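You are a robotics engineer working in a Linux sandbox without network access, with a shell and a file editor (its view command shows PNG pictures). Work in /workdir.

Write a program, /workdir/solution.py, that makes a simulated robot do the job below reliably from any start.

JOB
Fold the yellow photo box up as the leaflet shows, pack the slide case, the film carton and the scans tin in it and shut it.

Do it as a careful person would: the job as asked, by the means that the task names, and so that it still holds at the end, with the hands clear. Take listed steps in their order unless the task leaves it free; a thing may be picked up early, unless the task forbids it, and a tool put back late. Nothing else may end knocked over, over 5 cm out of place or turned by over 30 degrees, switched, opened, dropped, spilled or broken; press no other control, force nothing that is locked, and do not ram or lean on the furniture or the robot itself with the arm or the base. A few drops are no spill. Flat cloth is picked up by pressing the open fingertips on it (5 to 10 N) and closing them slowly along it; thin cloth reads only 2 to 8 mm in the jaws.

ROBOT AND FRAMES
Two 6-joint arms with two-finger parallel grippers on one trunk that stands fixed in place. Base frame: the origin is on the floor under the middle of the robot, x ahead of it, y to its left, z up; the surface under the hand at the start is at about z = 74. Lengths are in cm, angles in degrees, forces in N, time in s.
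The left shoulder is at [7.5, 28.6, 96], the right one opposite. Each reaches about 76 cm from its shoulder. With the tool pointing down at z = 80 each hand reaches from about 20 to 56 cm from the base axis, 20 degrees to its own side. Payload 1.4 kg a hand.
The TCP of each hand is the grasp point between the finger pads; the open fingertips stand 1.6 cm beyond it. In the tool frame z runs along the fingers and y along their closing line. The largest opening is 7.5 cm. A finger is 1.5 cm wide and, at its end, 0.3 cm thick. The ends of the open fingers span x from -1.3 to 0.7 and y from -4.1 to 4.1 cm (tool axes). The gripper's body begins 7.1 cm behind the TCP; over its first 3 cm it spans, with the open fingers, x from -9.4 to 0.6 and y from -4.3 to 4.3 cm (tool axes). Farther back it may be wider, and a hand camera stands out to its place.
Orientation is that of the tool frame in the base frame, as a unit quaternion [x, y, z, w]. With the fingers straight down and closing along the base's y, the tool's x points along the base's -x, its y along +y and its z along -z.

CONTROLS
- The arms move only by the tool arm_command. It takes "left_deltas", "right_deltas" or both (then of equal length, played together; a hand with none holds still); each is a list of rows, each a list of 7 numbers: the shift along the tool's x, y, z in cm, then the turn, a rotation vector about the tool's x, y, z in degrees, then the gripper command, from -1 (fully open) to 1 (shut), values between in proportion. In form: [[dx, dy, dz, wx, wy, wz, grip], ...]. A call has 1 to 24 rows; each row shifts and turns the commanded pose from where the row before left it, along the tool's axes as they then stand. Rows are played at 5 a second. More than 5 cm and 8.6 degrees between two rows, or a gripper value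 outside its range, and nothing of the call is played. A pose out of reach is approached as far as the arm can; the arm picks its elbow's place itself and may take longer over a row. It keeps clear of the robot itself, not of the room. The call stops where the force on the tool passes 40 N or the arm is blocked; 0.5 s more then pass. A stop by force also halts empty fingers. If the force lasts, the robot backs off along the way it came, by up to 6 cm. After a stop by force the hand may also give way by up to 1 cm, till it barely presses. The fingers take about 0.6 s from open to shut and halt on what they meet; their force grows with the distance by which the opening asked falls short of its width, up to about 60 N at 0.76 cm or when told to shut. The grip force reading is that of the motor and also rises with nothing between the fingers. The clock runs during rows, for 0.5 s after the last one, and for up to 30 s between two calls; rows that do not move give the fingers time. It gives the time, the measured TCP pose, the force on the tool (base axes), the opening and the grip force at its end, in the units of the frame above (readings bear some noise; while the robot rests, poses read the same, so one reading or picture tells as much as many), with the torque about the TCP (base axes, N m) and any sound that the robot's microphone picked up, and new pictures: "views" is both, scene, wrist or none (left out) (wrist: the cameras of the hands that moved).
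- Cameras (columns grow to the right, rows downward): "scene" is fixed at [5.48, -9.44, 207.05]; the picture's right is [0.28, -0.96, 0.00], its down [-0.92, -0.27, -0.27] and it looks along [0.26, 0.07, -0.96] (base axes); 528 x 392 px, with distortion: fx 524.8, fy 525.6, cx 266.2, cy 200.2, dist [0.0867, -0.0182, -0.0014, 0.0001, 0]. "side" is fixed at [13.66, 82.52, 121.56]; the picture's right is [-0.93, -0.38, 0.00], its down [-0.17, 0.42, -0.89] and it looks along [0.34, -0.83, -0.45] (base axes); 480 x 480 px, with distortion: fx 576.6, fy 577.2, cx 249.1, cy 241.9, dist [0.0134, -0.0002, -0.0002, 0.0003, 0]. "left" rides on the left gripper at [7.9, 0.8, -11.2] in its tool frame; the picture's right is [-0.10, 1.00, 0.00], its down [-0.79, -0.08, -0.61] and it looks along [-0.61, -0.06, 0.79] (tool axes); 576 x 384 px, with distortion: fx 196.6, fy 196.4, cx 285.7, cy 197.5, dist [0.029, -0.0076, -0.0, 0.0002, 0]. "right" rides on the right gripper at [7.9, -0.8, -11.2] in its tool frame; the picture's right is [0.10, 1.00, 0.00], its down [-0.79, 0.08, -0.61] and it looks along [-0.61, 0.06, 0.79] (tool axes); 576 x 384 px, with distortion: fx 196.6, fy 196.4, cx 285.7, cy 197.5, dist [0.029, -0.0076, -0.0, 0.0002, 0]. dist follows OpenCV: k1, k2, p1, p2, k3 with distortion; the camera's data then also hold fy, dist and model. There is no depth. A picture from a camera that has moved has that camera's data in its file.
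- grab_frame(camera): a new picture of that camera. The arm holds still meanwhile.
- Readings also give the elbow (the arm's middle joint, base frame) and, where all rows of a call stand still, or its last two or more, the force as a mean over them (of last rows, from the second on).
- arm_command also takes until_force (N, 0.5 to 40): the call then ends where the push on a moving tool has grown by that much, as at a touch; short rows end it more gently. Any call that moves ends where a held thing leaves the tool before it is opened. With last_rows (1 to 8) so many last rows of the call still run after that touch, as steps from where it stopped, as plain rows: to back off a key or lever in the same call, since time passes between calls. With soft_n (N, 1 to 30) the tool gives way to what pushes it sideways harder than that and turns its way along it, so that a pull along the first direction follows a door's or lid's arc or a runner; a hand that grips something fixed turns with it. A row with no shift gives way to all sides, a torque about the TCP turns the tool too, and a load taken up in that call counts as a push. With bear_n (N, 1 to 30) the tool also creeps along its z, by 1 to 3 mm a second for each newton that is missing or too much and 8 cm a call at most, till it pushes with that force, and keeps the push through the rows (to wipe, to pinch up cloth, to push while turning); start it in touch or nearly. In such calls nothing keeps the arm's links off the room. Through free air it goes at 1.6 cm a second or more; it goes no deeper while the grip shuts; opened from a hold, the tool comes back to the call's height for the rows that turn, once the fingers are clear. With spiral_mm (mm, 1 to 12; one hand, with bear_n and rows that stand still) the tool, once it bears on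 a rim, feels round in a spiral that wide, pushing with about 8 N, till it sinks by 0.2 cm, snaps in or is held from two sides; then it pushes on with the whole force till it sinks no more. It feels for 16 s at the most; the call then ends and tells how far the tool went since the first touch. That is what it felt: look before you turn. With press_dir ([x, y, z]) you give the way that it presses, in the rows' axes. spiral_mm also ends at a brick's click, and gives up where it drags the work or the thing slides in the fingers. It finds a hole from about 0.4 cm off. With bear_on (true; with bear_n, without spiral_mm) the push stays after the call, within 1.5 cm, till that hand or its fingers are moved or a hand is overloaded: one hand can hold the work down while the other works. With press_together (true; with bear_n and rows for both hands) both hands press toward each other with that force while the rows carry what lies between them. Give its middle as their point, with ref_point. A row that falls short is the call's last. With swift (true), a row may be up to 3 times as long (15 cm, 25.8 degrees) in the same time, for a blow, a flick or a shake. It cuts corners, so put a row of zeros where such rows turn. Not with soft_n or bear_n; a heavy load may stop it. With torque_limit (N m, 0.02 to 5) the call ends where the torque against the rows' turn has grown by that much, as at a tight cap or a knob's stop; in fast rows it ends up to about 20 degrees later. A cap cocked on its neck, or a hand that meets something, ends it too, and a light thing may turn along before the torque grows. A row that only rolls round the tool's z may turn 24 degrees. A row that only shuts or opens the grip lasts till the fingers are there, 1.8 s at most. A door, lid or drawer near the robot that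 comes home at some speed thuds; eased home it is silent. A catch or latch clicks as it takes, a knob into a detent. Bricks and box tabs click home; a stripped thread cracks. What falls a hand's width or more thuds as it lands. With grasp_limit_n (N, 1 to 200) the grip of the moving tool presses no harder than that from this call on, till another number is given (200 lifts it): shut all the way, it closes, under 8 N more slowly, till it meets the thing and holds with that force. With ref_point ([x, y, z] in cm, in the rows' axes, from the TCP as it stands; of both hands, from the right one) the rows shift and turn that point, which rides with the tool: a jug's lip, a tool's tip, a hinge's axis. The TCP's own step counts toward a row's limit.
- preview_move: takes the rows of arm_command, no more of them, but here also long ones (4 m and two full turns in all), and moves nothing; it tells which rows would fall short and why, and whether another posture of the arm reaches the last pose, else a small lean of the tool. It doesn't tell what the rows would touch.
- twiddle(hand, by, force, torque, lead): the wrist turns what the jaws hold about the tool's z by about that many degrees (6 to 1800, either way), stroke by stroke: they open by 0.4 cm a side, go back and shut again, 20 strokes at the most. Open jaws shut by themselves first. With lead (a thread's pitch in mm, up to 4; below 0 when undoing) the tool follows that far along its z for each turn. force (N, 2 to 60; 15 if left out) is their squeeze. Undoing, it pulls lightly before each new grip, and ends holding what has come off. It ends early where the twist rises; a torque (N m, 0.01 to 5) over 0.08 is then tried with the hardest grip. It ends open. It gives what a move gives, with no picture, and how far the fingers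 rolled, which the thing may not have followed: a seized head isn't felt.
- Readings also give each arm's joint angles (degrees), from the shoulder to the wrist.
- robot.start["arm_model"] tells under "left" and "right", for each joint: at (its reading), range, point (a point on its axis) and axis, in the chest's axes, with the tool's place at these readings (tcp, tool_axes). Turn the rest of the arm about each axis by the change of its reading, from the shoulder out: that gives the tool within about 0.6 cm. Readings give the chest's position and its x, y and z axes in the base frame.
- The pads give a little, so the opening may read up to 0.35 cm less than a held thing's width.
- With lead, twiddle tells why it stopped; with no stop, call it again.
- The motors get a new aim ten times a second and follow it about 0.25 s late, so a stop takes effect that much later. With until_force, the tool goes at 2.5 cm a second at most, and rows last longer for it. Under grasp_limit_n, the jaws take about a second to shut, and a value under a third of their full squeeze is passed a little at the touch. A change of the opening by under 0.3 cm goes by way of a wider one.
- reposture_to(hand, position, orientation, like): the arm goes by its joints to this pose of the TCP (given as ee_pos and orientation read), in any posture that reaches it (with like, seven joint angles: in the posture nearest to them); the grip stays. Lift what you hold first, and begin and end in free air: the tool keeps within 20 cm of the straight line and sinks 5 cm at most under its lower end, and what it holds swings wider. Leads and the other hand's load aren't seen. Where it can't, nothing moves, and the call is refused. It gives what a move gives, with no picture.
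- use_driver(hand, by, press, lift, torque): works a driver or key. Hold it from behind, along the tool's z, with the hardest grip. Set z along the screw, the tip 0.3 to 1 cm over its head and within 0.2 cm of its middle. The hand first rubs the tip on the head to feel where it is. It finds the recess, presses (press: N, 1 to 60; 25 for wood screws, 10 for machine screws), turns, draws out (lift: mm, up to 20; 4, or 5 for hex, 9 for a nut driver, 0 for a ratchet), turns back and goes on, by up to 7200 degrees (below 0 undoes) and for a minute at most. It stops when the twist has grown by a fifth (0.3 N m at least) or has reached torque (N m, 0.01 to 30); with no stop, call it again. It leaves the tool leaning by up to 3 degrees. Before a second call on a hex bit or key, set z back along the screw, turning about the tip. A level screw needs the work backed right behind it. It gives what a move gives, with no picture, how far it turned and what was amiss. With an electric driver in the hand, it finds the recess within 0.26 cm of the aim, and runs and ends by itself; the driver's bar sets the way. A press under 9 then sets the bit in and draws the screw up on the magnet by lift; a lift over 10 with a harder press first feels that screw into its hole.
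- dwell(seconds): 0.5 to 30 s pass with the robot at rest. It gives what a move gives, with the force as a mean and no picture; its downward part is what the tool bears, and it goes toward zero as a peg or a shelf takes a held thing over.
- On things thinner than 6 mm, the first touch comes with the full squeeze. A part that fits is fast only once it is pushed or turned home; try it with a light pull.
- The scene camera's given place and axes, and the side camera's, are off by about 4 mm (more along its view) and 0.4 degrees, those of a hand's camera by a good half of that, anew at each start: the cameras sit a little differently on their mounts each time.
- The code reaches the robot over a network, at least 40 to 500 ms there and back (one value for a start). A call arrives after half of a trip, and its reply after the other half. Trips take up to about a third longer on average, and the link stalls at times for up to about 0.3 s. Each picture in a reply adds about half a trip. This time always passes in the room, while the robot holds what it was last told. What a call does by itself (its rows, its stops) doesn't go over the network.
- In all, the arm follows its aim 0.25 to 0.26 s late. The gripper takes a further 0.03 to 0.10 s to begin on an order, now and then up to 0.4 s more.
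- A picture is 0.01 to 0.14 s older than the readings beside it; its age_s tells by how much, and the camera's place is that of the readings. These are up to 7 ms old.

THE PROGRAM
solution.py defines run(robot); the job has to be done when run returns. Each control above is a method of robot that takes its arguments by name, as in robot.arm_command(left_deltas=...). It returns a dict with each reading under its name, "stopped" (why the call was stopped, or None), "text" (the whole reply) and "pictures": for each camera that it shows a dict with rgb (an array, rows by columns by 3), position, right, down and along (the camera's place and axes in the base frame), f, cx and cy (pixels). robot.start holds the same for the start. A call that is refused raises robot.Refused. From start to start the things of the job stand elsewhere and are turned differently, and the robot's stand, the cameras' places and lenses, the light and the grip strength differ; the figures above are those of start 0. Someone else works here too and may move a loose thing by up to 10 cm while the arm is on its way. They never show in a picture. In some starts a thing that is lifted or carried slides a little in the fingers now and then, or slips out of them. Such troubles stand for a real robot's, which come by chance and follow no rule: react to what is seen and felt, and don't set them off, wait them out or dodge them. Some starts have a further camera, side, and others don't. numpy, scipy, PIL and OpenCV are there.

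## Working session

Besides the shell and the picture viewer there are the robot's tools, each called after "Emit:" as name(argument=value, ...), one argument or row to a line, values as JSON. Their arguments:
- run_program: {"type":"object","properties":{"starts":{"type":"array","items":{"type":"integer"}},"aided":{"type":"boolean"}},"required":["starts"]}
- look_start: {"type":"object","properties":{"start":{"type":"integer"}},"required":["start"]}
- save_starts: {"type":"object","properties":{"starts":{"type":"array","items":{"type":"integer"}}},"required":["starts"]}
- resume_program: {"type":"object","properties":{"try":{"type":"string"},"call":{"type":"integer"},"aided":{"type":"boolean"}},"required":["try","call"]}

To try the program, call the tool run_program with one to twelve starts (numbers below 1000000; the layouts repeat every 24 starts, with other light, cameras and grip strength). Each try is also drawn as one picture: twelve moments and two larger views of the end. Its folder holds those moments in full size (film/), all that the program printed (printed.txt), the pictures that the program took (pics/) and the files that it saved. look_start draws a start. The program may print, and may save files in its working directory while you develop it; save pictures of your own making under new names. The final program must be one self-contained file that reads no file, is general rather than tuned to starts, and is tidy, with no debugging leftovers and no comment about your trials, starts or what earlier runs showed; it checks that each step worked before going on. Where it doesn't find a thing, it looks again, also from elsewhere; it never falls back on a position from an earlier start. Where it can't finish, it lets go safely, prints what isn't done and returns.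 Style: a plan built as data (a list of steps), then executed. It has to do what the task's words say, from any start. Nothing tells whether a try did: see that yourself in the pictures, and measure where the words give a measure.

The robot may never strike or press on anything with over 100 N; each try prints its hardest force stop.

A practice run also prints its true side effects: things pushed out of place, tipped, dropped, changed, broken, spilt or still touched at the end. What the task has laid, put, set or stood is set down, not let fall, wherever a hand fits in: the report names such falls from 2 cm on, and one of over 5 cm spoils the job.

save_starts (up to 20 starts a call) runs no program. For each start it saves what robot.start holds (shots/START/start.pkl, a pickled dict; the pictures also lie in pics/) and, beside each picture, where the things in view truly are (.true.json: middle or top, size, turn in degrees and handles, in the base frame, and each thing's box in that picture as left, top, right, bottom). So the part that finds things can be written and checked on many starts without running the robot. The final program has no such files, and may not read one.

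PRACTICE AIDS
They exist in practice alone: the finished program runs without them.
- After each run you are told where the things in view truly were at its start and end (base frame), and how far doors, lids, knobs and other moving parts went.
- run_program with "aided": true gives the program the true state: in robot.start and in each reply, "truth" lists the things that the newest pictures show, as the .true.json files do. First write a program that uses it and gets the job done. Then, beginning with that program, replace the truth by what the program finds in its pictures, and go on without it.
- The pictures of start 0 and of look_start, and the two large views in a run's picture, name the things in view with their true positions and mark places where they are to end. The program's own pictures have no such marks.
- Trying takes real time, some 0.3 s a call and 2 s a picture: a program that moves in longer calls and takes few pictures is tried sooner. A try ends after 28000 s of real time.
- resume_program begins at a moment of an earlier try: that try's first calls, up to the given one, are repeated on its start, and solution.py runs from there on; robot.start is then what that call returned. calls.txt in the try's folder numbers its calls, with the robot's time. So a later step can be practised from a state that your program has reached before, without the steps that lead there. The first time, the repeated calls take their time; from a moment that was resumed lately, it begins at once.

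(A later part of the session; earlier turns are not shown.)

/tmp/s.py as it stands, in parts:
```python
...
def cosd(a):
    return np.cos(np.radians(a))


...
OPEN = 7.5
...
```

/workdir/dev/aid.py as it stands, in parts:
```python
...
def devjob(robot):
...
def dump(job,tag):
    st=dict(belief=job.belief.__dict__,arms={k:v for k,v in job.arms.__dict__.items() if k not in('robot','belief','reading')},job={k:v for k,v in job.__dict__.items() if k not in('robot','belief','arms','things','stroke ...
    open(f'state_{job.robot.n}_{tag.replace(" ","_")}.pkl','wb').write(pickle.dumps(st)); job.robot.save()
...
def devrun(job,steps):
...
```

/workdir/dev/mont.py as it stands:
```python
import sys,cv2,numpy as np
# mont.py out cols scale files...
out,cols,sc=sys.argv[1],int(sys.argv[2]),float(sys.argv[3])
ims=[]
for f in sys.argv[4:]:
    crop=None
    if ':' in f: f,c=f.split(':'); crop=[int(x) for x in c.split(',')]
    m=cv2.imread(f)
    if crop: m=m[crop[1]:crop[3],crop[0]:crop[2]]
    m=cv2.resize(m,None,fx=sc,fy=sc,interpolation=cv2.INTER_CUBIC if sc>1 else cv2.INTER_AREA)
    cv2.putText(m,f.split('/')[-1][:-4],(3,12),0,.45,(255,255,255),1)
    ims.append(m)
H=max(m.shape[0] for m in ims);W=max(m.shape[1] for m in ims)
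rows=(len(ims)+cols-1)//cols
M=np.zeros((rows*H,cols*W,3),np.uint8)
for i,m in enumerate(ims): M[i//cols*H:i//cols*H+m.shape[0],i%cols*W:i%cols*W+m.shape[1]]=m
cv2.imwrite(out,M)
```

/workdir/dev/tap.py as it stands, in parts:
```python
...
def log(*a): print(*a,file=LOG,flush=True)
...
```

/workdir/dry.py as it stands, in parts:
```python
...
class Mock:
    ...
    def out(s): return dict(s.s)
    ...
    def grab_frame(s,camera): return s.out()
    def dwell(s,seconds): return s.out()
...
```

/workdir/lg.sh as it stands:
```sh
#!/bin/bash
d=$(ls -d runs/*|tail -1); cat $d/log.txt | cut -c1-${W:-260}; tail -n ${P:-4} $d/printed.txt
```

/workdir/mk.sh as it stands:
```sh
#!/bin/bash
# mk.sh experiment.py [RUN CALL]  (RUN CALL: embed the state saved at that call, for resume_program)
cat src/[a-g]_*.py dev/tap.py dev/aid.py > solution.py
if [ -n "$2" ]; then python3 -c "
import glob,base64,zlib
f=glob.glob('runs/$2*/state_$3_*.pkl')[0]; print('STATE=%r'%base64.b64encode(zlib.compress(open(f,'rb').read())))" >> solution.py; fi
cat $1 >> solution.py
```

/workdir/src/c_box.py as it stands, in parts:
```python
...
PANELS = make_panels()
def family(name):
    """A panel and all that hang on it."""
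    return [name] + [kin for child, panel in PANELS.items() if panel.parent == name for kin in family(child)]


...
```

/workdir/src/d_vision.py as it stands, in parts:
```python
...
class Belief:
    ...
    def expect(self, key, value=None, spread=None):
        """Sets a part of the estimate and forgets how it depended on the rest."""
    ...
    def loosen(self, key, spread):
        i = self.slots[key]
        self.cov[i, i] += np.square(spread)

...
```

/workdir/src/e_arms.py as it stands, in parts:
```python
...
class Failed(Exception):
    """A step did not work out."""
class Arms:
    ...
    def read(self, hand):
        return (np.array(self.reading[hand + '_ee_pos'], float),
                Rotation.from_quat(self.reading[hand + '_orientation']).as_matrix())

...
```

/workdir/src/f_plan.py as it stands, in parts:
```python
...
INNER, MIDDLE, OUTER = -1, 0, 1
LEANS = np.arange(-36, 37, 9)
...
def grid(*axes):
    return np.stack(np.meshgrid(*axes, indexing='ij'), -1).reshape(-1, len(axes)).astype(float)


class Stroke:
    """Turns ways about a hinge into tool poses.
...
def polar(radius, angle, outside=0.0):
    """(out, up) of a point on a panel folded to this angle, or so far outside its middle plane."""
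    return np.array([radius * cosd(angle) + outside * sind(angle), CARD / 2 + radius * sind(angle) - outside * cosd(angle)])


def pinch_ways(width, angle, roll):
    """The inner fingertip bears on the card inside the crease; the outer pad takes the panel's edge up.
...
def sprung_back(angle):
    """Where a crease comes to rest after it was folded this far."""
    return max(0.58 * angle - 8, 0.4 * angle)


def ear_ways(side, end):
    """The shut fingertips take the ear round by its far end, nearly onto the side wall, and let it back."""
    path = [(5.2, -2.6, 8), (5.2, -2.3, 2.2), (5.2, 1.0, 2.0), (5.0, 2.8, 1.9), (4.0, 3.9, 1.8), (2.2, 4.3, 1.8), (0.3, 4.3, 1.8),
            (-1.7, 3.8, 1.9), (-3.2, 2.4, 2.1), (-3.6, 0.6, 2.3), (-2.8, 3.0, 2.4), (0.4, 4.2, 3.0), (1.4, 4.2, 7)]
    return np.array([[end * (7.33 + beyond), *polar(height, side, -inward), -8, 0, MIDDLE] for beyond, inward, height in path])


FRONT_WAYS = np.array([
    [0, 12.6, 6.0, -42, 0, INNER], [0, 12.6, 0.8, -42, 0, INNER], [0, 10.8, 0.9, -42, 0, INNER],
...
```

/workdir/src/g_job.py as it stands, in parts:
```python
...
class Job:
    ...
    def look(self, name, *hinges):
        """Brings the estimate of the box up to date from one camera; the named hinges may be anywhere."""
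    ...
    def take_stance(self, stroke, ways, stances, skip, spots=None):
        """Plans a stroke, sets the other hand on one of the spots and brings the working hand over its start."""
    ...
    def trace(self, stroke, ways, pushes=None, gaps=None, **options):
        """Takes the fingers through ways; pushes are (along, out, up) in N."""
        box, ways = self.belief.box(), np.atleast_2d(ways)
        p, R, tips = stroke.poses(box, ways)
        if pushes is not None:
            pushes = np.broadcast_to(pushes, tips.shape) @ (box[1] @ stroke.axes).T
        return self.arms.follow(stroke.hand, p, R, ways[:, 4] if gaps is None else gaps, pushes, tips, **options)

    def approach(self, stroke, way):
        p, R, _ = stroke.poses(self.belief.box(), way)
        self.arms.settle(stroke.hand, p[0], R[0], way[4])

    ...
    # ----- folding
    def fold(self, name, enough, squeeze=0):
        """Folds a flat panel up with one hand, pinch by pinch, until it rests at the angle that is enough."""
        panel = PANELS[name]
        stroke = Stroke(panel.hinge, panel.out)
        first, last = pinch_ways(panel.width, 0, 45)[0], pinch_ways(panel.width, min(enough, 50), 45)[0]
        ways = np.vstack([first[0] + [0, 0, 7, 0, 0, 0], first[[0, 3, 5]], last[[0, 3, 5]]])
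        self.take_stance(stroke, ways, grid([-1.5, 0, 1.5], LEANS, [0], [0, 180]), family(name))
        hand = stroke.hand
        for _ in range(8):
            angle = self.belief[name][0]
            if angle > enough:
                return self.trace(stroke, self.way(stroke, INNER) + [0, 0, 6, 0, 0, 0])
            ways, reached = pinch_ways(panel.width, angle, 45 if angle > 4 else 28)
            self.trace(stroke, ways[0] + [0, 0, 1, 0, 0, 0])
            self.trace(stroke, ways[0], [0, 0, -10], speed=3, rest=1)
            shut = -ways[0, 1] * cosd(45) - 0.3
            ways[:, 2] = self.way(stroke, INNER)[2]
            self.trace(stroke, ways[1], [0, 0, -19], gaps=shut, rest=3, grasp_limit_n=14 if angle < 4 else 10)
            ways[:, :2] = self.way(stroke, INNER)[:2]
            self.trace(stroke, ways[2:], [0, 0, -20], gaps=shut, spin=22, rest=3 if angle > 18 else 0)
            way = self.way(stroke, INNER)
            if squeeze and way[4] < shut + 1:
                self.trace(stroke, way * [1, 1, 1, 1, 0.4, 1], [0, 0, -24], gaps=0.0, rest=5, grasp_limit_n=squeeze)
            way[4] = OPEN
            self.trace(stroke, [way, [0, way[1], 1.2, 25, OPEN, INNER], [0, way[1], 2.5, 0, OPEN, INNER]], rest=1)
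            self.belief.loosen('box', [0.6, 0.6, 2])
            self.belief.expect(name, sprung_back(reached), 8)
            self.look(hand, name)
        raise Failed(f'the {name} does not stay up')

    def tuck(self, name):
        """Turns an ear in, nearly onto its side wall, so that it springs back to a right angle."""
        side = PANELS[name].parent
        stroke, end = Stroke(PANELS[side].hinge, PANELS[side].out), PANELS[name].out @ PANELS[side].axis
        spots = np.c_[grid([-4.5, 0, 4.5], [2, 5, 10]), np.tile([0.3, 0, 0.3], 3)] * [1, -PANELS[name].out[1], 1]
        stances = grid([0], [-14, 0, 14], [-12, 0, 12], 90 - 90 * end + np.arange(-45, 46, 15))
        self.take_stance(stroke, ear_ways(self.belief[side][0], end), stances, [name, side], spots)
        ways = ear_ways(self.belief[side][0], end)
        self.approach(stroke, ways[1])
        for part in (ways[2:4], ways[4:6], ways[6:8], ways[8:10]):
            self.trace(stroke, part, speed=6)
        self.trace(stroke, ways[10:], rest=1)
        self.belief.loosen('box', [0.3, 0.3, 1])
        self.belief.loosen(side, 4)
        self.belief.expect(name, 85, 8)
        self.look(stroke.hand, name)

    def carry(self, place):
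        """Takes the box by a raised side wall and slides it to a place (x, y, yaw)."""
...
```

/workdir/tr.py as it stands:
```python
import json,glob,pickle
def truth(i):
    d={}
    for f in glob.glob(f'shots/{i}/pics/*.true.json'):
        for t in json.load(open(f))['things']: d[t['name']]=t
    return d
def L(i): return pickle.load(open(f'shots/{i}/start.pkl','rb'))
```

```bash
cd /workdir; W=200 ./lg.sh
```

```text
== carry (38, 8, 0) t= 149.0
99 l [-9.59 0.23 7.38] F[0.2 0.8 -1.2] g4.5 LS=72 RS=73 RFE=-1 RBE=-1 WT=-1 IW=20 B=34.4,9.2,18
100 look left moved [0.2 -0.0 -0.2] play [-0.0 -0.0 0.0 0.1 -0.0 0.0] 165 LS:72>74(72) 
101 l [-9.54 0.09 3.17] F[-0.1 -0.2 0.7] g4.5 
102 l [-9.25 -0.19 3.02] F[-1.4 2.8 0.8] g0.3 14N LS=84 B=34.2,9.1,17
103 l [-6.09 1.26 3.13] F[1.2 -2.4 -1.9] g0.3 15N RS=72 B=37.1,8.8,0
104 l [-9.50 0.08 7.54] F[0.7 -0.8 -2.0] g4.5 LS=73 B=37.3,8.7,-1
105 look left moved [-0.0 0.1 -0.4] play [0.0 -0.0 0.1 0.0 -0.2 0.0] 167 
== tuck left back ear t= 163.4
107 r [-12.43 -51.44 21.66] F[0.4 0.5 0.2] g0.0 
109 r [4.08 -5.23 1.05] F[0.4 0.4 15.5] g0.0 
110 r [4.07 -5.25 0.98] F[0.3 0.8 18.2] g0.0 
112 l a12.5 I[5.0 7.0] O[5.0 7.0] r-7 F[0.0 -1.1 0.7] g0.0 29N 
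113 look left moved [0.0 0.2 0.1] play [-0.0 -0.0 0.0 -0.1 -0.1 -0.2] 227 LS:73>69(73) 
  plan 0.0/0.1s 0.0/0.1s 0.5/0.3s left [ 0.  0.  0. 30.] [4.0 -5.4 1.0]
114 l a12.4 I[3.1 1.5] O[3.1 1.5] r-8 F[0.2 1.4 1.4] g0.0 28N 
115 l a12.5 I[2.9 1.6] O[2.9 1.6] r-8 F[-0.4 -0.2 -1.3] g0.0 29N 
116 l a12.6 I[-1.6 2.8] O[-1.6 2.8] r-7 F[0.6 2.9 0.0] g0.0 29N LS=84 LBE=25
117 l a9.9 I[-3.4 2.9] O[-3.4 2.9] r-8 F[2.4 1.7 0.8] g0.0 29N LBE=67
118 l a5.9 I[-3.0 2.9] O[-3.0 2.9] r-8 F[1.5 2.4 0.4] g0.0 29N LS=80 LBE=122
119 l a3.7 I[-0.1 2.5] O[-0.1 2.5] r-9 F[-0.4 -1.7 -0.9] g0.0 29N LS=64 LBE=172
120 l a8.8 I[-1.7 8.0] O[-1.7 8.0] r-8 F[0.2 0.1 -1.8] g0.0 28N LBE=87
121 look left moved [-0.1 0.0 -0.1] play [0.0 -0.0 -0.0 0.0 -0.0 0.0] 179 LS:73>67(64) 
== tuck right back ear t= 192.2
123 l a-12.7 I[5.1 7.1] O[5.1 7.1] r-8 F[0.5 -1.6 -0.1] g0.0 29N 
124 look left moved [-0.0 -0.1 -0.2] play [0.0 0.1 0.0 0.0 0.0 -0.0] 118 RS:72>75(72) 
  plan 1.4/0.0s left [  0. -14.  12. 225.] [4.2 -5.3 0.9]
125 l a-12.7 I[3.0 1.6] O[3.0 1.6] r-8 F[-0.3 0.5 1.3] g0.0 28N B=37.3,8.8,-1
126 l a-12.5 I[3.0 1.5] O[3.0 1.5] r-8 F[-0.2 -3.7 1.1] g0.0 29N 
127 l a-12.3 I[-1.8 2.8] O[-1.8 2.8] r-7 F[-0.6 3.6 -2.0] g0.0 29N RS=78 RBE=36
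128 l a-9.6 I[-3.6 3.2] O[-3.6 3.2] r-8 F[-0.0 3.3 -0.7] g0.0 29N RS=76 RBE=71
129 l a-5.6 I[-3.0 3.1] O[-3.0 3.1] r-8 F[0.2 -3.4 -0.7] g0.0 29N RS=72 RBE=120
130 l a-3.8 I[-0.2 2.6] O[-0.2 2.6] r-9 F[-1.0 -3.6 0.6] g0.0 29N RS=61 RBE=170
131 l a-8.8 I[-2.1 8.0] O[-2.1 8.0] r-8 F[-0.2 0.3 -1.7] g0.0 29N RS=60 RBE=87
132 look left moved [0.2 0.1 0.4] play [-0.0 -0.0 -0.2 0.1 -0.1 -0.1] 140 RS:72>66(60) RBE:85>92(87) 
== tuck left front ear t= 207.0
133 r [4.74 -4.97 8.54] F[-0.1 0.3 -0.9] g0.0 
135 l [6.34 8.63 7.78] F[0.7 -0.5 -0.6] g0.0 28N 
137 l [-0.45 10.11 0.49] F[-0.9 -0.7 13.4] g0.0 29N 
138 l [-0.45 10.13 0.45] F[-3.6 1.3 18.2] g0.0 28N 
140 r a-12.7 I[5.9 6.2] O[5.9 6.2] r-8 F[0.4 0.5 1.0] g0.0 
141 look right moved [0.4 0.1 0.5] play [-0.0 -0.0 0.0 0.0 -0.1 -0.0] 200 LS:64>61(64) 
  plan 1.3/1.9s right [  0.   0.  12. 135.] [-0.5 10.2 0.5]
142 r a-13.5 I[4.5 1.4] O[4.5 1.4] r-5 F[-3.6 5.9 6.7] g0.0 LS=62 B=37.4,8.8,-1
143 r a-13.3 I[4.4 1.3] O[4.4 1.3] r-5 F[-7.6 6.7 10.6] g0.0 B=37.4,8.8,0
144 r a-13.3 I[4.4 1.3] O[4.4 1.3] r-5 F[-4.1 5.4 11.8] g0.0 LFE=-1
145 r a-12.5 I[-1.5 3.1] O[-1.5 3.1] r-8 F[-2.0 2.9 0.5] g0.0 LS=74 LFE=11
146 r a-9.6 I[-3.0 3.8] O[-3.0 3.8] r-8 F[-2.3 1.9 0.3] g0.0 LS=73
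147 r a-5.7 I[-2.4 3.6] O[-2.4 3.6] r-8 F[-2.2 3.1 1.5] g0.0 
148 r a-3.8 I[0.6 2.2] O[0.6 2.2] r-8 F[2.5 -1.8 -1.8] g0.0 
149 r a-9.0 I[-0.5 8.0] O[-0.5 8.0] r-8 F[1.5 -1.5 -1.6] g0.0 
150 look right moved [-0.2 0.4 -0.5] play [0.1 -0.1 -0.1 -0.1 0.0 -0.0] 108 LS:64>70(73) LFE:85>10(11) 
== tuck right front ear t= 234.3
153 r a12.7 I[6.2 5.8] O[6.2 5.8] r-8 F[-0.5 1.6 0.7] g0.0 RBE=86
154 look right moved [-0.2 0.0 0.2] play [0.1 -0.0 0.0 0.0 -0.0 -0.2] 71 RS:60>66(60) 
  plan 1.1/0.0s right [  0.  14.  12. -30.] [-0.1 9.9 0.5]
155 r a12.6 I[3.0 0.6] O[3.0 0.6] r-8 F[-0.5 5.2 -2.4] g0.0 
156 r a12.4 I[3.2 1.0] O[3.2 1.0] r-8 F[-1.7 5.0 -2.5] g0.0 
157 r a12.3 I[-1.3 2.9] O[-1.3 2.9] r-8 F[-1.1 3.9 -2.1] g0.0 RS=71 RFE=27 BW=1 B=37.4,8.8,0,z74.3,t1
158 r a9.7 I[-2.9 3.7] O[-2.9 3.7] r-8 F[3.5 -4.3 0.7] g0.0 RS=66 RFE=62 BW=0 B=37.4,8.8,0
159 r a5.8 I[-2.6 3.5] O[-2.6 3.5] r-8 F[4.1 -3.3 0.8] g0.0 RFE=124
160 r a4.0 I[0.1 2.6] O[0.1 2.6] r-9 F[2.5 -5.4 1.4] g0.0 RS=46 RFE=172
161 r a8.9 I[-0.4 8.0] O[-0.4 8.0] r-8 F[-0.3 -0.5 -1.4] g0.0 RS=57 RFE=89
162 look right moved [0.0 -0.1 0.3] play [-0.0 0.0 0.0 0.1 0.1 -0.0] 155 RS:60>60(57) RFE:85>103(89) 
```

```bash
cd /workdir
python3 - <<'E'
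s=open('src/f_plan.py').read()
a=s.index('    path = [(5.2'); b=s.index('FRONT_WAYS =')
s=s[:a]+'''    path = [(4.9, 1.0, 2.0), (4.8, 2.8, 1.9), (4.0, 3.9, 1.8), (2.2, 4.3, 1.8), (0.3, 4.3, 1.8), (-1.7, 3.8, 1.9),
            (-3.2, 2.4, 2.1), (-3.6, 0.9, 2.3), (-2.8, 3.0, 2.4), (0.4, 4.2, 3.0), (1.4, 4.2, 7)]
    outside = polar(5.2, side)[0] + 2.3
    return np.array([[end * 12.2, outside, height, -8, 0, MIDDLE] for height in (7.5, 1.8)] +
                    [[end * (7.33 + beyond), *polar(height, side, -inward), -8, 0, MIDDLE] for beyond, inward, height in path])


'''+s[b:]
open('src/f_plan.py','w').write(s)
s=open('src/g_job.py').read()
s=s.replace('''        self.approach(stroke, ways[1])
        for part in (ways[2:4], ways[4:6], ways[6:8], ways[8:10]):
            self.trace(stroke, part, speed=6)
        self.trace(stroke, ways[10:], rest=1)
''','''        self.trace(stroke, ways[:2])
        self.trace(stroke, ways[2:10], speed=7, rest=1)
        self.trace(stroke, ways[10:], rest=1)
''')
open('src/g_job.py','w').write(s)
E
cat > dev/x2.py <<'E'
def run(robot):
    tap,job=devjob(robot)
    devrun(job,[('tuck','left front ear'),('roll_front',)]); tap.grab_frame(camera='right')
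E
./mk.sh dev/x2.py 030 162;  python3 dry.py 21 20
```

```text
== tuck left front ear t= 0.0
  plan 1.2/1.5s right [  0.   0.  12. 135.] [0.2 9.9 0.1]
== roll_front t= 14.2
  plan 2.1/0.9s right [  1.5   0.    0.  180. ] [0.2 4.9 0.2]
dry ok
```

Emit:
resume_program(
  try="030_start21",
  call=162,
  aided=true,
)

```text
start 21: the program ran to its end; ended at 298 s after 34 calls; force stops 1, the hardest at 43 N; side effects: lab box inner is still touched; picture: runs/031_start21/film.png
truly, at the start (base frame, cm): yellow photo box middle [35.6, 9.2, 74.1], turned 19.0 degrees; slide case middle [28.1, -32.3, 75.1], turned -27.0 degrees; yellow photo box inside top [35.5, 9.4, 74.3], turned 19.0 degrees; film carton middle [49.0, -25.3, 75.9], turned -38.0 degrees; scans tin middle [33.6, -20.2, 74.9], turned 90.0 degrees; yellow photo box left side middle [24.9, 5.6, 74.1], turned to -0.0 degrees (shut 90.0, open 0.0); yellow photo box left front ear middle [28.2, -4.1, 74.1], turned to -0.0 degrees (shut 90.0, open 0.0); yellow photo box front wall middle [38.9, -0.5, 74.1], turned to -0.0 degrees (shut 90.0, open 0.0); yellow photo box left back ear middle [21.6, 15.3, 74.1], turned to 0.0 degrees (shut 90.0, open 0.0); yellow photo box wall top middle [39.9, -3.3, 74.1], turned to -0.0 degrees (shut 90.0, open 0.0); yellow photo box inner wall middle [40.9, -6.1, 74.1], turned to -0.0 degrees (shut 90.0, open 0.0); yellow photo box back wall middle [32.2, 19.0, 74.1], turned to -0.0 degrees (shut 90.0, open 0.0); yellow photo box right side middle [46.3, 12.9, 74.1], turned to -0.0 degrees (shut 90.0, open 0.0); yellow photo box right front ear middle [49.6, 3.2, 74.1], turned to -0.0 degrees (shut 90.0, open 0.0); yellow photo box left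 lid wing middle [19.3, 25.3, 74.1], turned to 0.0 degrees (shut 90.0, open 0.0); yellow photo box lid middle [29.1, 28.3, 74.1], turned to 0.0 degrees (shut 90.0, open 0.0)
truly, at the end (base frame, cm): yellow photo box middle [37.5, 8.6, 74.1], turned -1.0 degrees; slide case middle [28.1, -32.3, 75.1], turned -27.0 degrees; yellow photo box inside top [37.5, 8.8, 74.3], turned -1.0 degrees; film carton middle [49.0, -25.3, 75.9], turned -38.0 degrees; scans tin middle [33.6, -20.2, 74.9], turned 90.0 degrees; yellow photo box inner wall middle [37.4, 2.6, 80.7], turned to 32.6 degrees (shut 90.0, open 0.0); yellow photo box wall top middle [37.4, 0.0, 79.6], turned to 50.3 degrees (shut 90.0, open 0.0); yellow photo box front wall middle [37.4, 0.3, 76.8], turned to 77.2 degrees (shut 90.0, open 0.0); yellow photo box left front ear middle [29.6, 2.3, 77.9], turned to 109.0 degrees (shut 90.0, open 0.0); yellow photo box left back ear middle [29.9, 16.1, 78.0], turned to 87.2 degrees (shut 90.0, open 0.0); yellow photo box right front ear middle [45.2, 2.1, 77.9], turned to 109.0 degrees (shut 90.0, open 0.0); yellow photo box back wall middle [37.6, 18.9, 74.2], turned to 0.1 degrees (shut 90.0, open 0.0); yellow photo box right back ear middle [45.2, 16.0, 78.0], turned to 86.5 degrees (shut 90.0, open 0.0); yellow photo box left side middle [27.4, 8.7, 76.4], turned to 56.7 degrees (shut 90.0, open 0.0); yellow photo box right side middle [47.6, 8.5, 76.4], turned to 56.8 degrees (shut 90.0, open 0.0); yellow photo box lid middle [37.7, 28.7, 74.2], turned to -0.2 degrees (shut 90.0, open 0.0)
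truly, parts that move: yellow photo box left side turns from 90 (shut) to 0 (open) degrees: -0 at the start, -0 to 84.5 on the way, 56.7 at the end; yellow photo box left front ear turns from 90 (shut) to 0 (open) degrees: -0 at the start, -0.6 to 163.1 on the way, 109 at the end; yellow photo box front wall turns from 90 (shut) to 0 (open) degrees: -0 at the start, -0 to 113.2 on the way, 77.2 at the end; yellow photo box left back ear turns from 90 (shut) to 0 (open) degrees: 0 at the start, -0.5 to 171.5 on the way, 87.2 at the end; yellow photo box wall top turns from 90 (shut) to 0 (open) degrees: -0 at the start, -0.6 to 68.6 on the way, 50.3 at the end; yellow photo box inner wall turns from 90 (shut) to 0 (open) degrees: -0 at the start, -0 to 52.7 on the way, 32.6 at the end; yellow photo box back wall turns from 90 (shut) to 0 (open) degrees: -0 at the start, -0.5 to 1.2 on the way, 0.1 at the end; yellow photo box right side turns from 90 (shut) to 0 (open) degrees: -0 at the start, -0 to 77.5 on the way, 56.8 at the end
```

```bash
cd /workdir; W=200 ./lg.sh
```

```text
== tuck left front ear t= 250.0
165 r a-12.2 I[4.0 7.5] O[4.0 7.5] r-7 F[0.9 -1.6 -0.5] g0.0 LS=73 RS=57 LFE=11 RFE=89 LBE=87 RBE=86 WT=-1 IW=20 B=37.4,8.8,0
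166 look right moved [-0.3 0.3 -0.2] play [0.1 -0.2 -0.1 -0.1 0.2 -0.4] 238 LS:73>79(73) LBE:87>89(87) RFE:89>93(89) 
  plan 0.9/0.0s right [  0.   0.  12. 135.] [0.1 9.7 0.5]
167 r a-12.3 I[3.9 1.8] O[3.9 1.8] r-8 F[-0.4 -0.6 1.8] g0.0 
168 r a-3.8 I[-0.3 2.4] O[-0.3 2.4] r-8 F[2.8 -2.1 -1.5] g0.0 LS=65 LFE=163
169 r a-8.8 I[-1.8 8.1] O[-1.8 8.1] r-8 F[2.6 -3.5 -1.1] g0.0 LFE=84
170 look right moved [-0.3 0.2 0.4] play [0.1 -0.0 -0.1 0.0 0.2 -0.1] 168 LS:73>67(65) 
== roll_front t= 262.2
171 l [1.17 9.15 8.65] F[0.3 0.2 -1.2] g0.0 29N 
173 l [0.80 9.28 8.69] F[-0.0 -0.4 -2.0] g0.0 29N 
175 l [-0.67 4.94 0.41] F[-2.9 3.5 13.1] g0.0 28N 
176 l [-0.66 4.89 0.40] F[-1.8 3.9 15.6] g0.0 28N B=37.4,8.7,0
178 r a0.0 I[12.8 5.9] O[12.8 5.9] r-41 F[-0.2 0.3 1.5] g0.0 
179 look right moved [-0.0 0.1 -0.2] play [0.0 -0.0 0.0 -0.0 0.1 0.1] 288 
  plan 1.8/1.6s right [  1.5   0.    0.  180. ] [-0.7 4.8 0.4]
180 r a-0.0 I[12.6 0.8] O[12.6 0.8] r-41 F[0.6 -0.0 1.1] g0.0 B=37.5,8.6,0
181 r a-0.1 I[10.8 1.0] O[10.8 1.0] r-42 F[3.3 3.2 1.7] g0.0 WT=0
182 r a0.1 I[9.5 1.3] O[9.5 1.3] r-41 F[0.1 3.8 -1.4] g0.0 WT=5 IW=31
183 r a0.0 I[7.9 3.2] O[7.9 3.2] r-41 F[-0.6 3.7 -1.7] g0.0 FW=8 WT=10 IW=41
184 r a0.0 I[6.3 5.2] O[6.3 5.2] r-34 F[-0.4 4.6 -0.5] g0.0 FW=22 WT=13 IW=46
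185 r a0.0 I[3.3 7.2] O[3.3 7.2] r-29 F[0.9 4.1 2.3] g0.0 FW=47 IW=52 B=37.5,8.6,-1
186 r a-0.0 I[0.3 8.2] O[4.5 6.2] r-25 F[2.1 3.3 4.2] g4.5 FW=75 WT=8 IW=42
187 r a-0.1 I[-2.1 7.8] O[2.2 6.3] r-19 F[2.0 2.8 3.5] g4.5 LS=66 RS=59 LFE=103 RFE=105 FW=93
188 r a-0.1 I[-3.6 6.7] O[0.8 5.8] r-12 F[1.1 3.8 7.3] g4.5 RS=66 LFE=132 RFE=129 FW=103 WT=13 IW=50
189 r a0.0 I[-3.9 6.1] O[-0.1 5.6] r-7 F[-1.7 4.5 23.7] g3.9 LS=67 RS=68 LFE=141 RFE=138 FW=104 WT=17 IW=51
190 r a0.3 I[-3.7 5.2] O[-0.9 5.0] r-5 F[-2.1 4.3 29.3] g2.9 LS=68 RS=67 LFE=144 RFE=146 FW=105 WT=18 IW=53
191 r a-0.1 I[-4.1 5.5] O[-2.3 5.3] r-7 F[-1.1 -0.2 11.5] g1.8 !stopped in row 2 (right hand): the force on the tool passed its limit at 43 N (the readings are from after the stop); the commanded pose
192 r a0.1 I[-2.7 5.3] O[-2.7 5.3] r-6 F[0.4 2.8 8.0] g0.0 LS=57 RS=57 LFE=154 RFE=154 FW=113 WT=56
193 r a-0.2 I[-6.2 6.0] O[-2.3 5.3] r-10 F[-1.9 -2.7 11.3] g4.0 LS=56 RS=56 LFE=153 RFE=153 WT=55
194 r a-0.0 I[-2.5 7.4] O[1.5 7.4] r0 F[-0.6 -0.7 1.6] g4.0 LS=57 RS=57 LFE=113 RFE=113 FW=79 WT=50 IW=33
195 l [-0.27 4.39 9.15] F[-0.2 -0.2 -1.9] g0.0 29N LFE=109 RFE=109 FW=77
```

```bash
cd /workdir; ls runs/031*/pics/*.png runs/031*/film | tr '\n' ' '; python3 dev/mont.py v/a.png 2 1 $(ls runs/031*/pics/*.png | tail -3) $(ls runs/031*/film/* | tail -1)
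```

```text
runs/031_start21/pics/199_right.png runs/031_start21/pics/203_right.png runs/031_start21/pics/208_right.png runs/031_start21/pics/218_right.png runs/031_start21/pics/236_right.png  runs/031_start21/film: 00_147s.png 01_155s.png 02_163s.png 03_183s.png 04_195s.png 05_207s.png 06_219s.png 07_230s.png 08_243s.png 09_274s.png 10_288s.png 11_298s.png 
```

View /workdir/v/a.png

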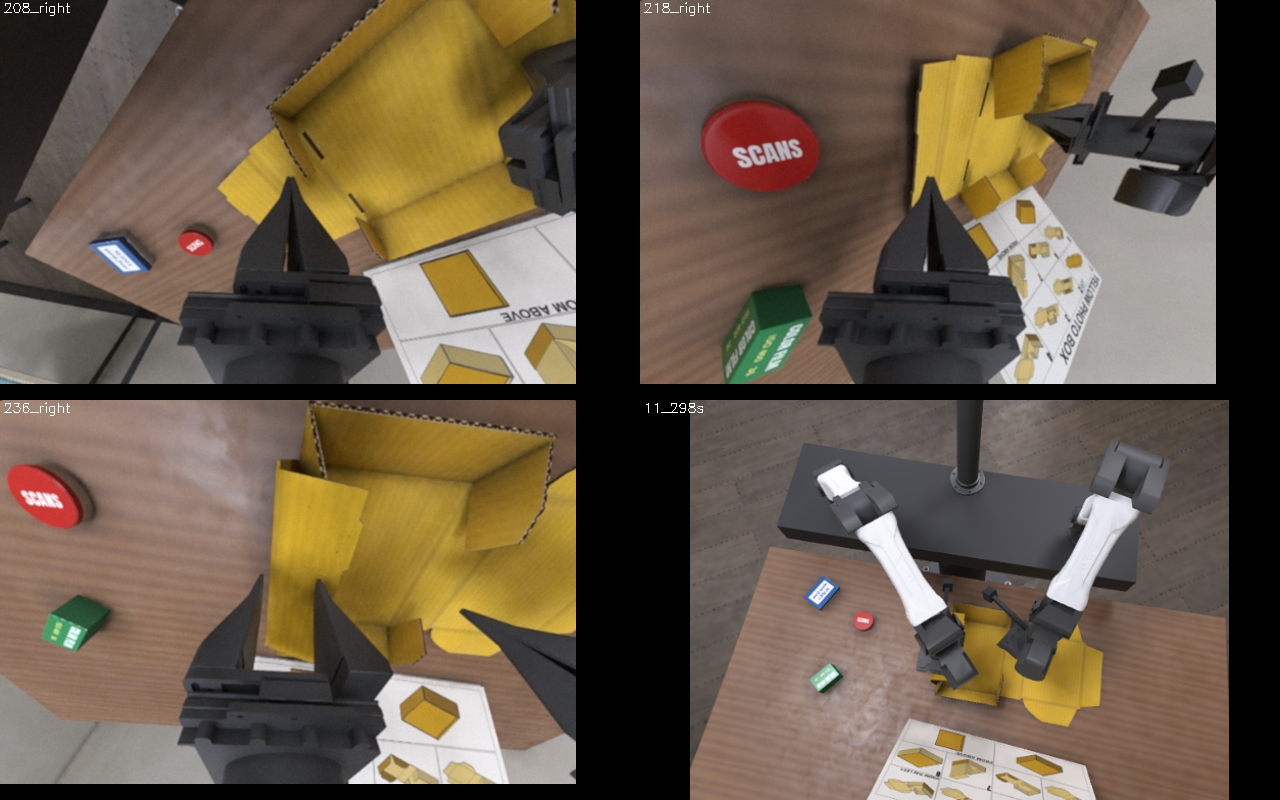

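```bash
cd /workdir
grep -l -E "LS=1[4-9][0-9]|RS=1[4-9][0-9]" runs/0[012]*/log.txt runs/0[012]*/printed.txt 2>/dev/null; for f in $(grep -l -E "LS=1[4-9][0-9]|RS=1[4-9][0-9]" runs/0[012]*/log.txt); do echo $f; grep -B3 -A4 -E "LS=1[4-9][0-9]|RS=1[4-9][0-9]" $f | cut -c1-230; done | head -50
```

```text
runs/019_start4/log.txt
runs/019_start4/log.txt
15 l [-11.95 4.52 2.29] e [0.16 0.02 0.14] 0.1 F [0.6 0.7 2.8] g 0.0 o [3.9 -0.2 0.4] [1.9 -2.6 19.3]  LS=69 B41.7,11.0,74.1,-14
16    pic side LS=69 B41.7,11.0,74.1,-14
17 l [-7.21 4.73 3.53] e [-0.61 0.23 -0.17] 2.2 F [-4.1 -0.3 2.4] g 0.0 o [3.9 -0.2 0.4] [3.8 -3.9 18.2]  LS=117 B41.7,11.0,74.1,-14
18 l [-5.74 4.74 2.16] e [-0.82 0.24 -0.14] 2.7 F [-14.3 2.1 21.8] g 0.0 o [3.9 -0.2 0.3] [2.8 -3.7 18.9]  LS=147 LFE=-26 LBE=-26 B41.7,11.0,74.1,-14
19    pic side LS=149 LFE=-33 LBE=-33 B41.7,11.0,74.1,-14
20 l [-11.57 4.46 2.79] e [0.15 -0.04 0.07] 0.2 F [-0.1 1.1 1.5] g 0.0 o [3.9 -0.2 0.4] [3.0 -3.5 17.6]  LS=81 LFE=-17 LBE=-17 B41.7,11.0,74.1,-14
21    pic side LS=81 LFE=-17 LBE=-17 B41.7,11.0,74.1,-14
22 l [-5.34 4.64 2.36] e [-0.24 0.14 0.16] 1.5 F [-9.1 0.9 13.7] g 0.0 o [3.9 -0.2 0.3] [2.4 -3.6 19.1]  LS=149 LFE=-35 LBE=-35 B41.7,11.0,74.1,-14
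23 l [-4.76 4.57 1.70] e [0.00 -0.00 -0.00] 0.0 F [-8.2 1.0 14.8] g 0.06 STOP LS=160 RS=0.4 LFE=-77 LBE=-77 B41.9,11.0,74.1,-14
    ! stopped in row 5 (left hand): the force on the tool passed its limit at 62 N (the readings are from after the stop); the commanded pose is now the measured one
24    pic side LS=160 RS=0.4 LFE=-77 LBE=-77 B41.9,11.0,74.1,-14
25 l [-4.13 4.61 1.53] e [0.00 -0.00 0.00] 0.0 F [-13.8 0.5 22.6] g 0.0 STOP LS=162 RS=0.4 LFE=-79 LBE=-79 FW=0.7 B42.4,10.8,74.1,-15
    ! stopped in row 3 (left hand): the force on the tool passed its limit at 45 N (the readings are from after the stop); the commanded pose is now the measured one
26    pic side LS=160 RS=0.4 LFE=-78 LBE=-78 FW=0.7 B42.5,10.8,74.1,-15
27    dwell 25 LS=159 RS=0.4 LFE=-75 LBE=-75 FW=0.7 B42.6,10.7,74.1,-15
28    pic side LS=159 RS=0.4 LFE=-75 LBE=-75 FW=0.7 B42.6,10.7,74.1,-15
```

```bash
cd /workdir; python3 - <<'E'
s=open('src/g_job.py').read()
a=s.index('    def fold('); b=s.index('    def tuck(')
s=s[:a]+'''    def fold(self, name, enough, squeeze=0, wait=0):
        """Folds a flat panel up with one hand, pinch by pinch, until it rests at the angle that is enough."""
        panel = PANELS[name]
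        stroke = Stroke(panel.hinge, panel.out)
        first, last = pinch_ways(panel.width, 0, 45)[0], pinch_ways(panel.width, min(enough, 50), 45)[0]
        ways = np.vstack([first[0] + [0, 0, 7, 0, 0, 0], first[[0, 3, 5]], last[[0, 3, 5]]])
        self.take_stance(stroke, ways, grid([-1.5, 0, 1.5], LEANS, [0], [0, 180]), family(name))
        for _ in range(8):
            if self.belief[name][0] > enough:
                return self.trace(stroke, self.way(stroke, INNER) + [0, 0, 6, 0, 0, 0])
            self.pinch(stroke, name, squeeze, wait)
        raise Failed(f'the {name} does not stay up')

    def pinch(self, stroke, name, squeeze, wait):
        """Takes a panel as far over as one pinch and one roll of the hand will, and looks where it stays."""
        angle = self.belief[name][0]
        ways, reached = pinch_ways(PANELS[name].width, angle, 45 if angle > 4 else 28)
        self.trace(stroke, ways[0] + [0, 0, 1, 0, 0, 0])
        self.trace(stroke, ways[0], [0, 0, -10], speed=3, rest=1)
        shut = -ways[0, 1] * cosd(45) - 0.3
        ways[:, 2] = self.way(stroke, INNER)[2]
        self.trace(stroke, ways[1], [0, 0, -19], gaps=shut, rest=3, grasp_limit_n=14 if angle < 4 else 10)
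        ways[:, :2] = self.way(stroke, INNER)[:2]
        self.trace(stroke, ways[2:], [0, 0, -20], gaps=shut, spin=22, rest=3 if angle > 18 else 0)
        way = self.way(stroke, INNER)
        if way[4] < shut + 1:
            if squeeze:
                self.trace(stroke, way * [1, 1, 1, 1, 0.4, 1], [0, 0, -24], gaps=0.0, rest=5, grasp_limit_n=squeeze)
            for _ in range(wait):
                self.arms.reading = self.robot.dwell(seconds=30)
        way[4] = OPEN
        self.trace(stroke, [way, [0, way[1], 1.2, 25, OPEN, INNER], [0, way[1], 2.5, 0, OPEN, INNER]], rest=1)
        self.belief.loosen('box', [0.6, 0.6, 2])
        self.belief.expect(name, sprung_back(reached), 8)
        self.look(stroke.hand, name)

'''+s[b:]
open('src/g_job.py','w').write(s)
E
cat > dev/x3.py <<'E'
def run(robot):
    tap,job=devjob(robot)
    def ex():
        name='right side'; panel=PANELS[name]; stroke=Stroke(panel.hinge,panel.out,'left',np.zeros(4)); job.stroke=stroke
        for sq,w in ((0,0),(0,1),(0,2),(22,0),(22,1)): log('--',sq,w,_time.time()-tap.t0); job.pinch(stroke,name,sq,w)
    job.ex=ex
    devrun(job,[('ex',)])
E
sed -i "s/'things','stroke')/'things','stroke','ex')/" dev/aid.py; ./mk.sh dev/x3.py 027 81;  python3 dry.py 21 20
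```

```text
== ex t= 0.0
dry ok
```

Emit:
resume_program(
  try="027_start21",
  call=81,
  aided=true,
)

```text
start 21: the program ran to its end; ended at 309 s after 36 calls; force stops 0; side effects: none; picture: runs/032_start21/film.png
truly, at the start (base frame, cm): yellow photo box middle [35.6, 9.2, 74.1], turned 19.0 degrees; slide case middle [28.1, -32.3, 75.1], turned -27.0 degrees; yellow photo box inside top [35.5, 9.4, 74.3], turned 19.0 degrees; film carton middle [49.0, -25.3, 75.9], turned -38.0 degrees; scans tin middle [33.6, -20.2, 74.9], turned 90.0 degrees; yellow photo box left side middle [24.9, 5.6, 74.1], turned to -0.0 degrees (shut 90.0, open 0.0); yellow photo box left front ear middle [28.2, -4.1, 74.1], turned to -0.0 degrees (shut 90.0, open 0.0); yellow photo box front wall middle [38.9, -0.5, 74.1], turned to -0.0 degrees (shut 90.0, open 0.0); yellow photo box left back ear middle [21.6, 15.3, 74.1], turned to 0.0 degrees (shut 90.0, open 0.0); yellow photo box wall top middle [39.9, -3.3, 74.1], turned to -0.0 degrees (shut 90.0, open 0.0); yellow photo box inner wall middle [40.9, -6.1, 74.1], turned to -0.0 degrees (shut 90.0, open 0.0); yellow photo box back wall middle [32.2, 19.0, 74.1], turned to -0.0 degrees (shut 90.0, open 0.0); yellow photo box right side middle [46.3, 12.9, 74.1], turned to -0.0 degrees (shut 90.0, open 0.0); yellow photo box right front ear middle [49.6, 3.2, 74.1], turned to -0.0 degrees (shut 90.0, open 0.0); yellow photo box left lid wing middle [19.3, 25.3, 74.1], turned to 0.0 degrees (shut 90.0, open 0.0); yellow photo box lid middle [29.1, 28.3, 74.1], turned to 0.0 degrees (shut 90.0, open 0.0)
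truly, at the end (base frame, cm): yellow photo box middle [35.0, 8.8, 74.1], turned 18.0 degrees; slide case middle [28.1, -32.3, 75.1], turned -27.0 degrees; yellow photo box inside top [34.9, 9.0, 74.3], turned 18.0 degrees; film carton middle [49.0, -25.3, 75.9], turned -38.0 degrees; scans tin middle [33.6, -20.2, 74.9], turned 90.0 degrees; yellow photo box right side middle [43.4, 11.6, 76.8], turned to 86.2 degrees (shut 90.0, open 0.0); yellow photo box right back ear middle [40.4, 21.4, 76.8], turned to -6.7 degrees (shut 90.0, open 0.0); yellow photo box right front ear middle [46.9, 2.0, 76.8], turned to -6.6 degrees (shut 90.0, open 0.0); yellow photo box back wall middle [31.7, 18.6, 74.2], turned to 0.0 degrees (shut 90.0, open 0.0); yellow photo box front wall middle [38.2, -1.0, 74.2], turned to 0.1 degrees (shut 90.0, open 0.0); yellow photo box wall top middle [39.2, -3.8, 74.2], turned to -0.0 degrees (shut 90.0, open 0.0); yellow photo box left side middle [26.0, 5.8, 76.7], turned to 72.0 degrees (shut 90.0, open 0.0); yellow photo box inner wall middle [40.1, -6.6, 74.2], turned to -0.0 degrees (shut 90.0, open 0.0); yellow photo box right lid wing middle [38.2, 31.4, 74.2], turned to 0.0 degrees (shut 90.0, open 0.0); yellow photo box left back ear middle [22.7, 15.5, 76.7], turned to -0.5 degrees (shut 90.0, open 0.0); yellow photo box left front ear middle [29.2, -3.9, 76.7], turned to -0.5 degrees (shut 90.0, open 0.0)
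truly, parts that move: yellow photo box left side turns from 90 (shut) to 0 (open) degrees: -0 at the start, -0 to 72.2 on the way, 72 at the end; yellow photo box left front ear turns from 90 (shut) to 0 (open) degrees: -0 at the start, -0.5 to -0 on the way, -0.5 at the end; yellow photo box front wall turns from 90 (shut) to 0 (open) degrees: -0 at the start, -0 to 0.2 on the way, 0.1 at the end; yellow photo box left back ear turns from 90 (shut) to 0 (open) degrees: 0 at the start, -0.5 to 0 on the way, -0.5 at the end; yellow photo box wall top turns from 90 (shut) to 0 (open) degrees: -0 at the start, -0.1 to -0 on the way, -0 at the end; yellow photo box inner wall turns from 90 (shut) to 0 (open) degrees: -0 at the start, -0.1 to -0 on the way, -0 at the end; yellow photo box back wall turns from 90 (shut) to 0 (open) degrees: -0 at the start, -0 to 0.2 on the way, 0 at the end; yellow photo box right side turns from 90 (shut) to 0 (open) degrees: -0 at the start, -0 to 143.1 on the way, 86.2 at the end
```

```bash
cd /workdir; W=200 ./lg.sh
```

```text
== ex t= 122.3
-- 0 0 0.000881195068359375
82 l a-0.0 I[-3.6 1.0] O[2.8 1.0] r-0 F[1.8 1.8 0.5] g6.4 LS=72 RS=73 RFE=-1 RBE=-1 B=34.6,9.0,18
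83 l a0.2 I[-3.3 0.3] O[2.7 0.3] r0 F[-2.3 -0.8 14.3] g6.0 
84 l a0.2 I[-3.4 0.3] O[0.3 0.3] r0 F[-2.1 -2.0 17.9] g3.7 7N RS=92 B=34.7,9.0,18
85 l a0.3 I[-3.3 0.2] O[-1.9 1.7] r45 F[-0.4 2.4 21.0] g2.0 4N RS=141 RFE=-12 RBE=-12
86 l a-0.1 I[-3.4 2.5] O[4.1 2.5] r-0 F[-2.7 -2.3 1.0] g7.5 RS=78 RFE=0 RBE=0
87 look left moved [0.0 0.1 -0.1] play [-0.0 -0.0 0.0 -0.0 0.1 0.0] 84 RS:70>77(78) 
-- 0 1 18.232140064239502
88 l a0.1 I[-3.9 1.3] O[2.4 1.3] r-0 F[0.6 0.5 1.0] g6.3 
89 l a0.1 I[-3.3 0.4] O[2.3 0.4] r-0 F[2.2 0.3 18.3] g5.7 RS=77
90 l a0.3 I[-3.5 0.4] O[0.4 0.4] r0 F[0.5 0.3 19.8] g3.8 13N RS=92 B=34.8,9.0,18
91 l a0.4 I[-3.4 0.3] O[-2.0 1.7] r45 F[-3.2 2.3 21.2] g2.0 4N RS=141 RFE=-13 RBE=-13
92 r [-24.84 -46.50 21.66] F[0.2 0.6 -0.3] g7.5 RS=142 RFE=-14 RBE=-14 B=34.7,9.0,18
93 l a-0.1 I[-3.3 2.6] O[4.2 2.6] r0 F[-2.5 -3.1 0.4] g7.5 RS=84 RFE=0 RBE=0 B=34.8,9.0,18
94 look left moved [0.4 0.3 0.3] play [-0.0 -0.0 -0.1 0.0 0.0 -0.0] 200 RS:70>88(84) 
-- 0 2 76.19097375869751
95 l a0.2 I[-3.4 1.2] O[2.0 1.3] r0 F[-2.5 -1.5 1.1] g5.4 
96 l a0.1 I[-3.2 0.3] O[1.7 0.3] r-0 F[-1.1 -1.5 13.0] g4.8 B=34.9,9.0,18
97 l a0.2 I[-3.3 0.2] O[0.1 0.3] r0 F[0.3 -0.4 18.7] g3.3 8N RS=96 B=35.0,9.0,18
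98 l a0.4 I[-3.1 0.2] O[-1.7 1.5] r45 F[-0.6 1.9 16.9] g1.9 RS=136 RFE=-2 RBE=-2
99 r [-25.53 -46.52 21.66] F[0.2 -1.0 -0.2] g7.5 RS=137 RFE=-4 RBE=-4 B=34.9,9.0,18
100 r [-25.53 -46.52 21.66] F[-0.2 0.5 -0.1] g7.5 
101 l a-0.1 I[-3.1 2.6] O[4.3 2.6] r-0 F[-2.5 -2.8 0.7] g7.5 RS=84 RFE=-1 RBE=-1 B=35.0,9.0,18
102 look left moved [-0.1 -0.4 -0.0] play [0.0 0.0 0.0 0.0 0.0 -0.0] 201 RS:70>85(84) 
-- 22 0 172.06954789161682
103 l a-0.0 I[-4.3 1.2] O[1.9 1.1] r-1 F[2.6 1.7 -0.6] g6.2 
104 l a0.2 I[-3.5 0.3] O[1.5 0.3] r0 F[-0.6 -1.7 17.8] g5.0 
105 l a0.4 I[-3.6 0.3] O[0.3 0.3] r0 F[1.7 2.6 21.8] g3.9 7N RS=92
106 l a0.5 I[-3.5 0.2] O[-2.1 1.6] r45 F[-1.6 2.0 20.1] g2.0 5N RS=142 RFE=-16 RBE=-16
107 l a0.2 I[-2.6 1.1] O[-2.4 1.4] r48 F[-0.1 6.5 22.7] g0.3 40N RS=143 RFE=-20 RBE=-20 B=35.0,8.9,18
108 l a-0.1 I[-3.6 2.5] O[3.9 2.5] r0 F[-2.3 -1.9 1.2] g7.5 RS=86 RFE=-5 RBE=-5
109 look left moved [0.1 -0.0 -0.1] play [-0.0 0.0 -0.0 0.0 -0.0 0.0] 222 RS:70>87(86) RFE:-1>-1(-5) RBE:-1>-1(-5) 
-- 22 1 194.55843806266785
110 l a0.2 I[-3.7 1.3] O[2.0 1.3] r0 F[-0.6 -0.0 0.5] g5.7 
111 l a0.3 I[-3.2 0.3] O[1.6 0.3] r0 F[-0.5 -1.3 16.2] g4.8 
112 l a0.4 I[-3.2 0.3] O[0.1 0.3] r0 F[-0.7 -1.3 17.1] g3.4 6N RS=93
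113 l a0.5 I[-3.1 0.2] O[-1.7 1.5] r45 F[-1.5 1.9 17.2] g1.9 RS=138 RFE=-10 RBE=-10
114 l a0.2 I[-2.3 0.8] O[-2.1 1.1] r48 F[-0.5 3.9 27.0] g0.3 45N RS=142 RFE=-18 RBE=-18
115 r [-25.33 -46.20 21.66] F[0.3 0.1 -0.4] g7.5 RS=143 RFE=-16 RBE=-16 B=34.9,8.8,18
116 l a-0.1 I[-3.2 2.5] O[4.3 2.6] r0 F[-3.3 -3.1 0.5] g7.5 RS=86 RFE=-7 RBE=-7 B=35.0,8.8,18
117 look left moved [-0.3 -0.4 1.0] play [0.0 0.0 0.1 -0.0 0.1 -0.0] 170 RS:70>82(86) 
```

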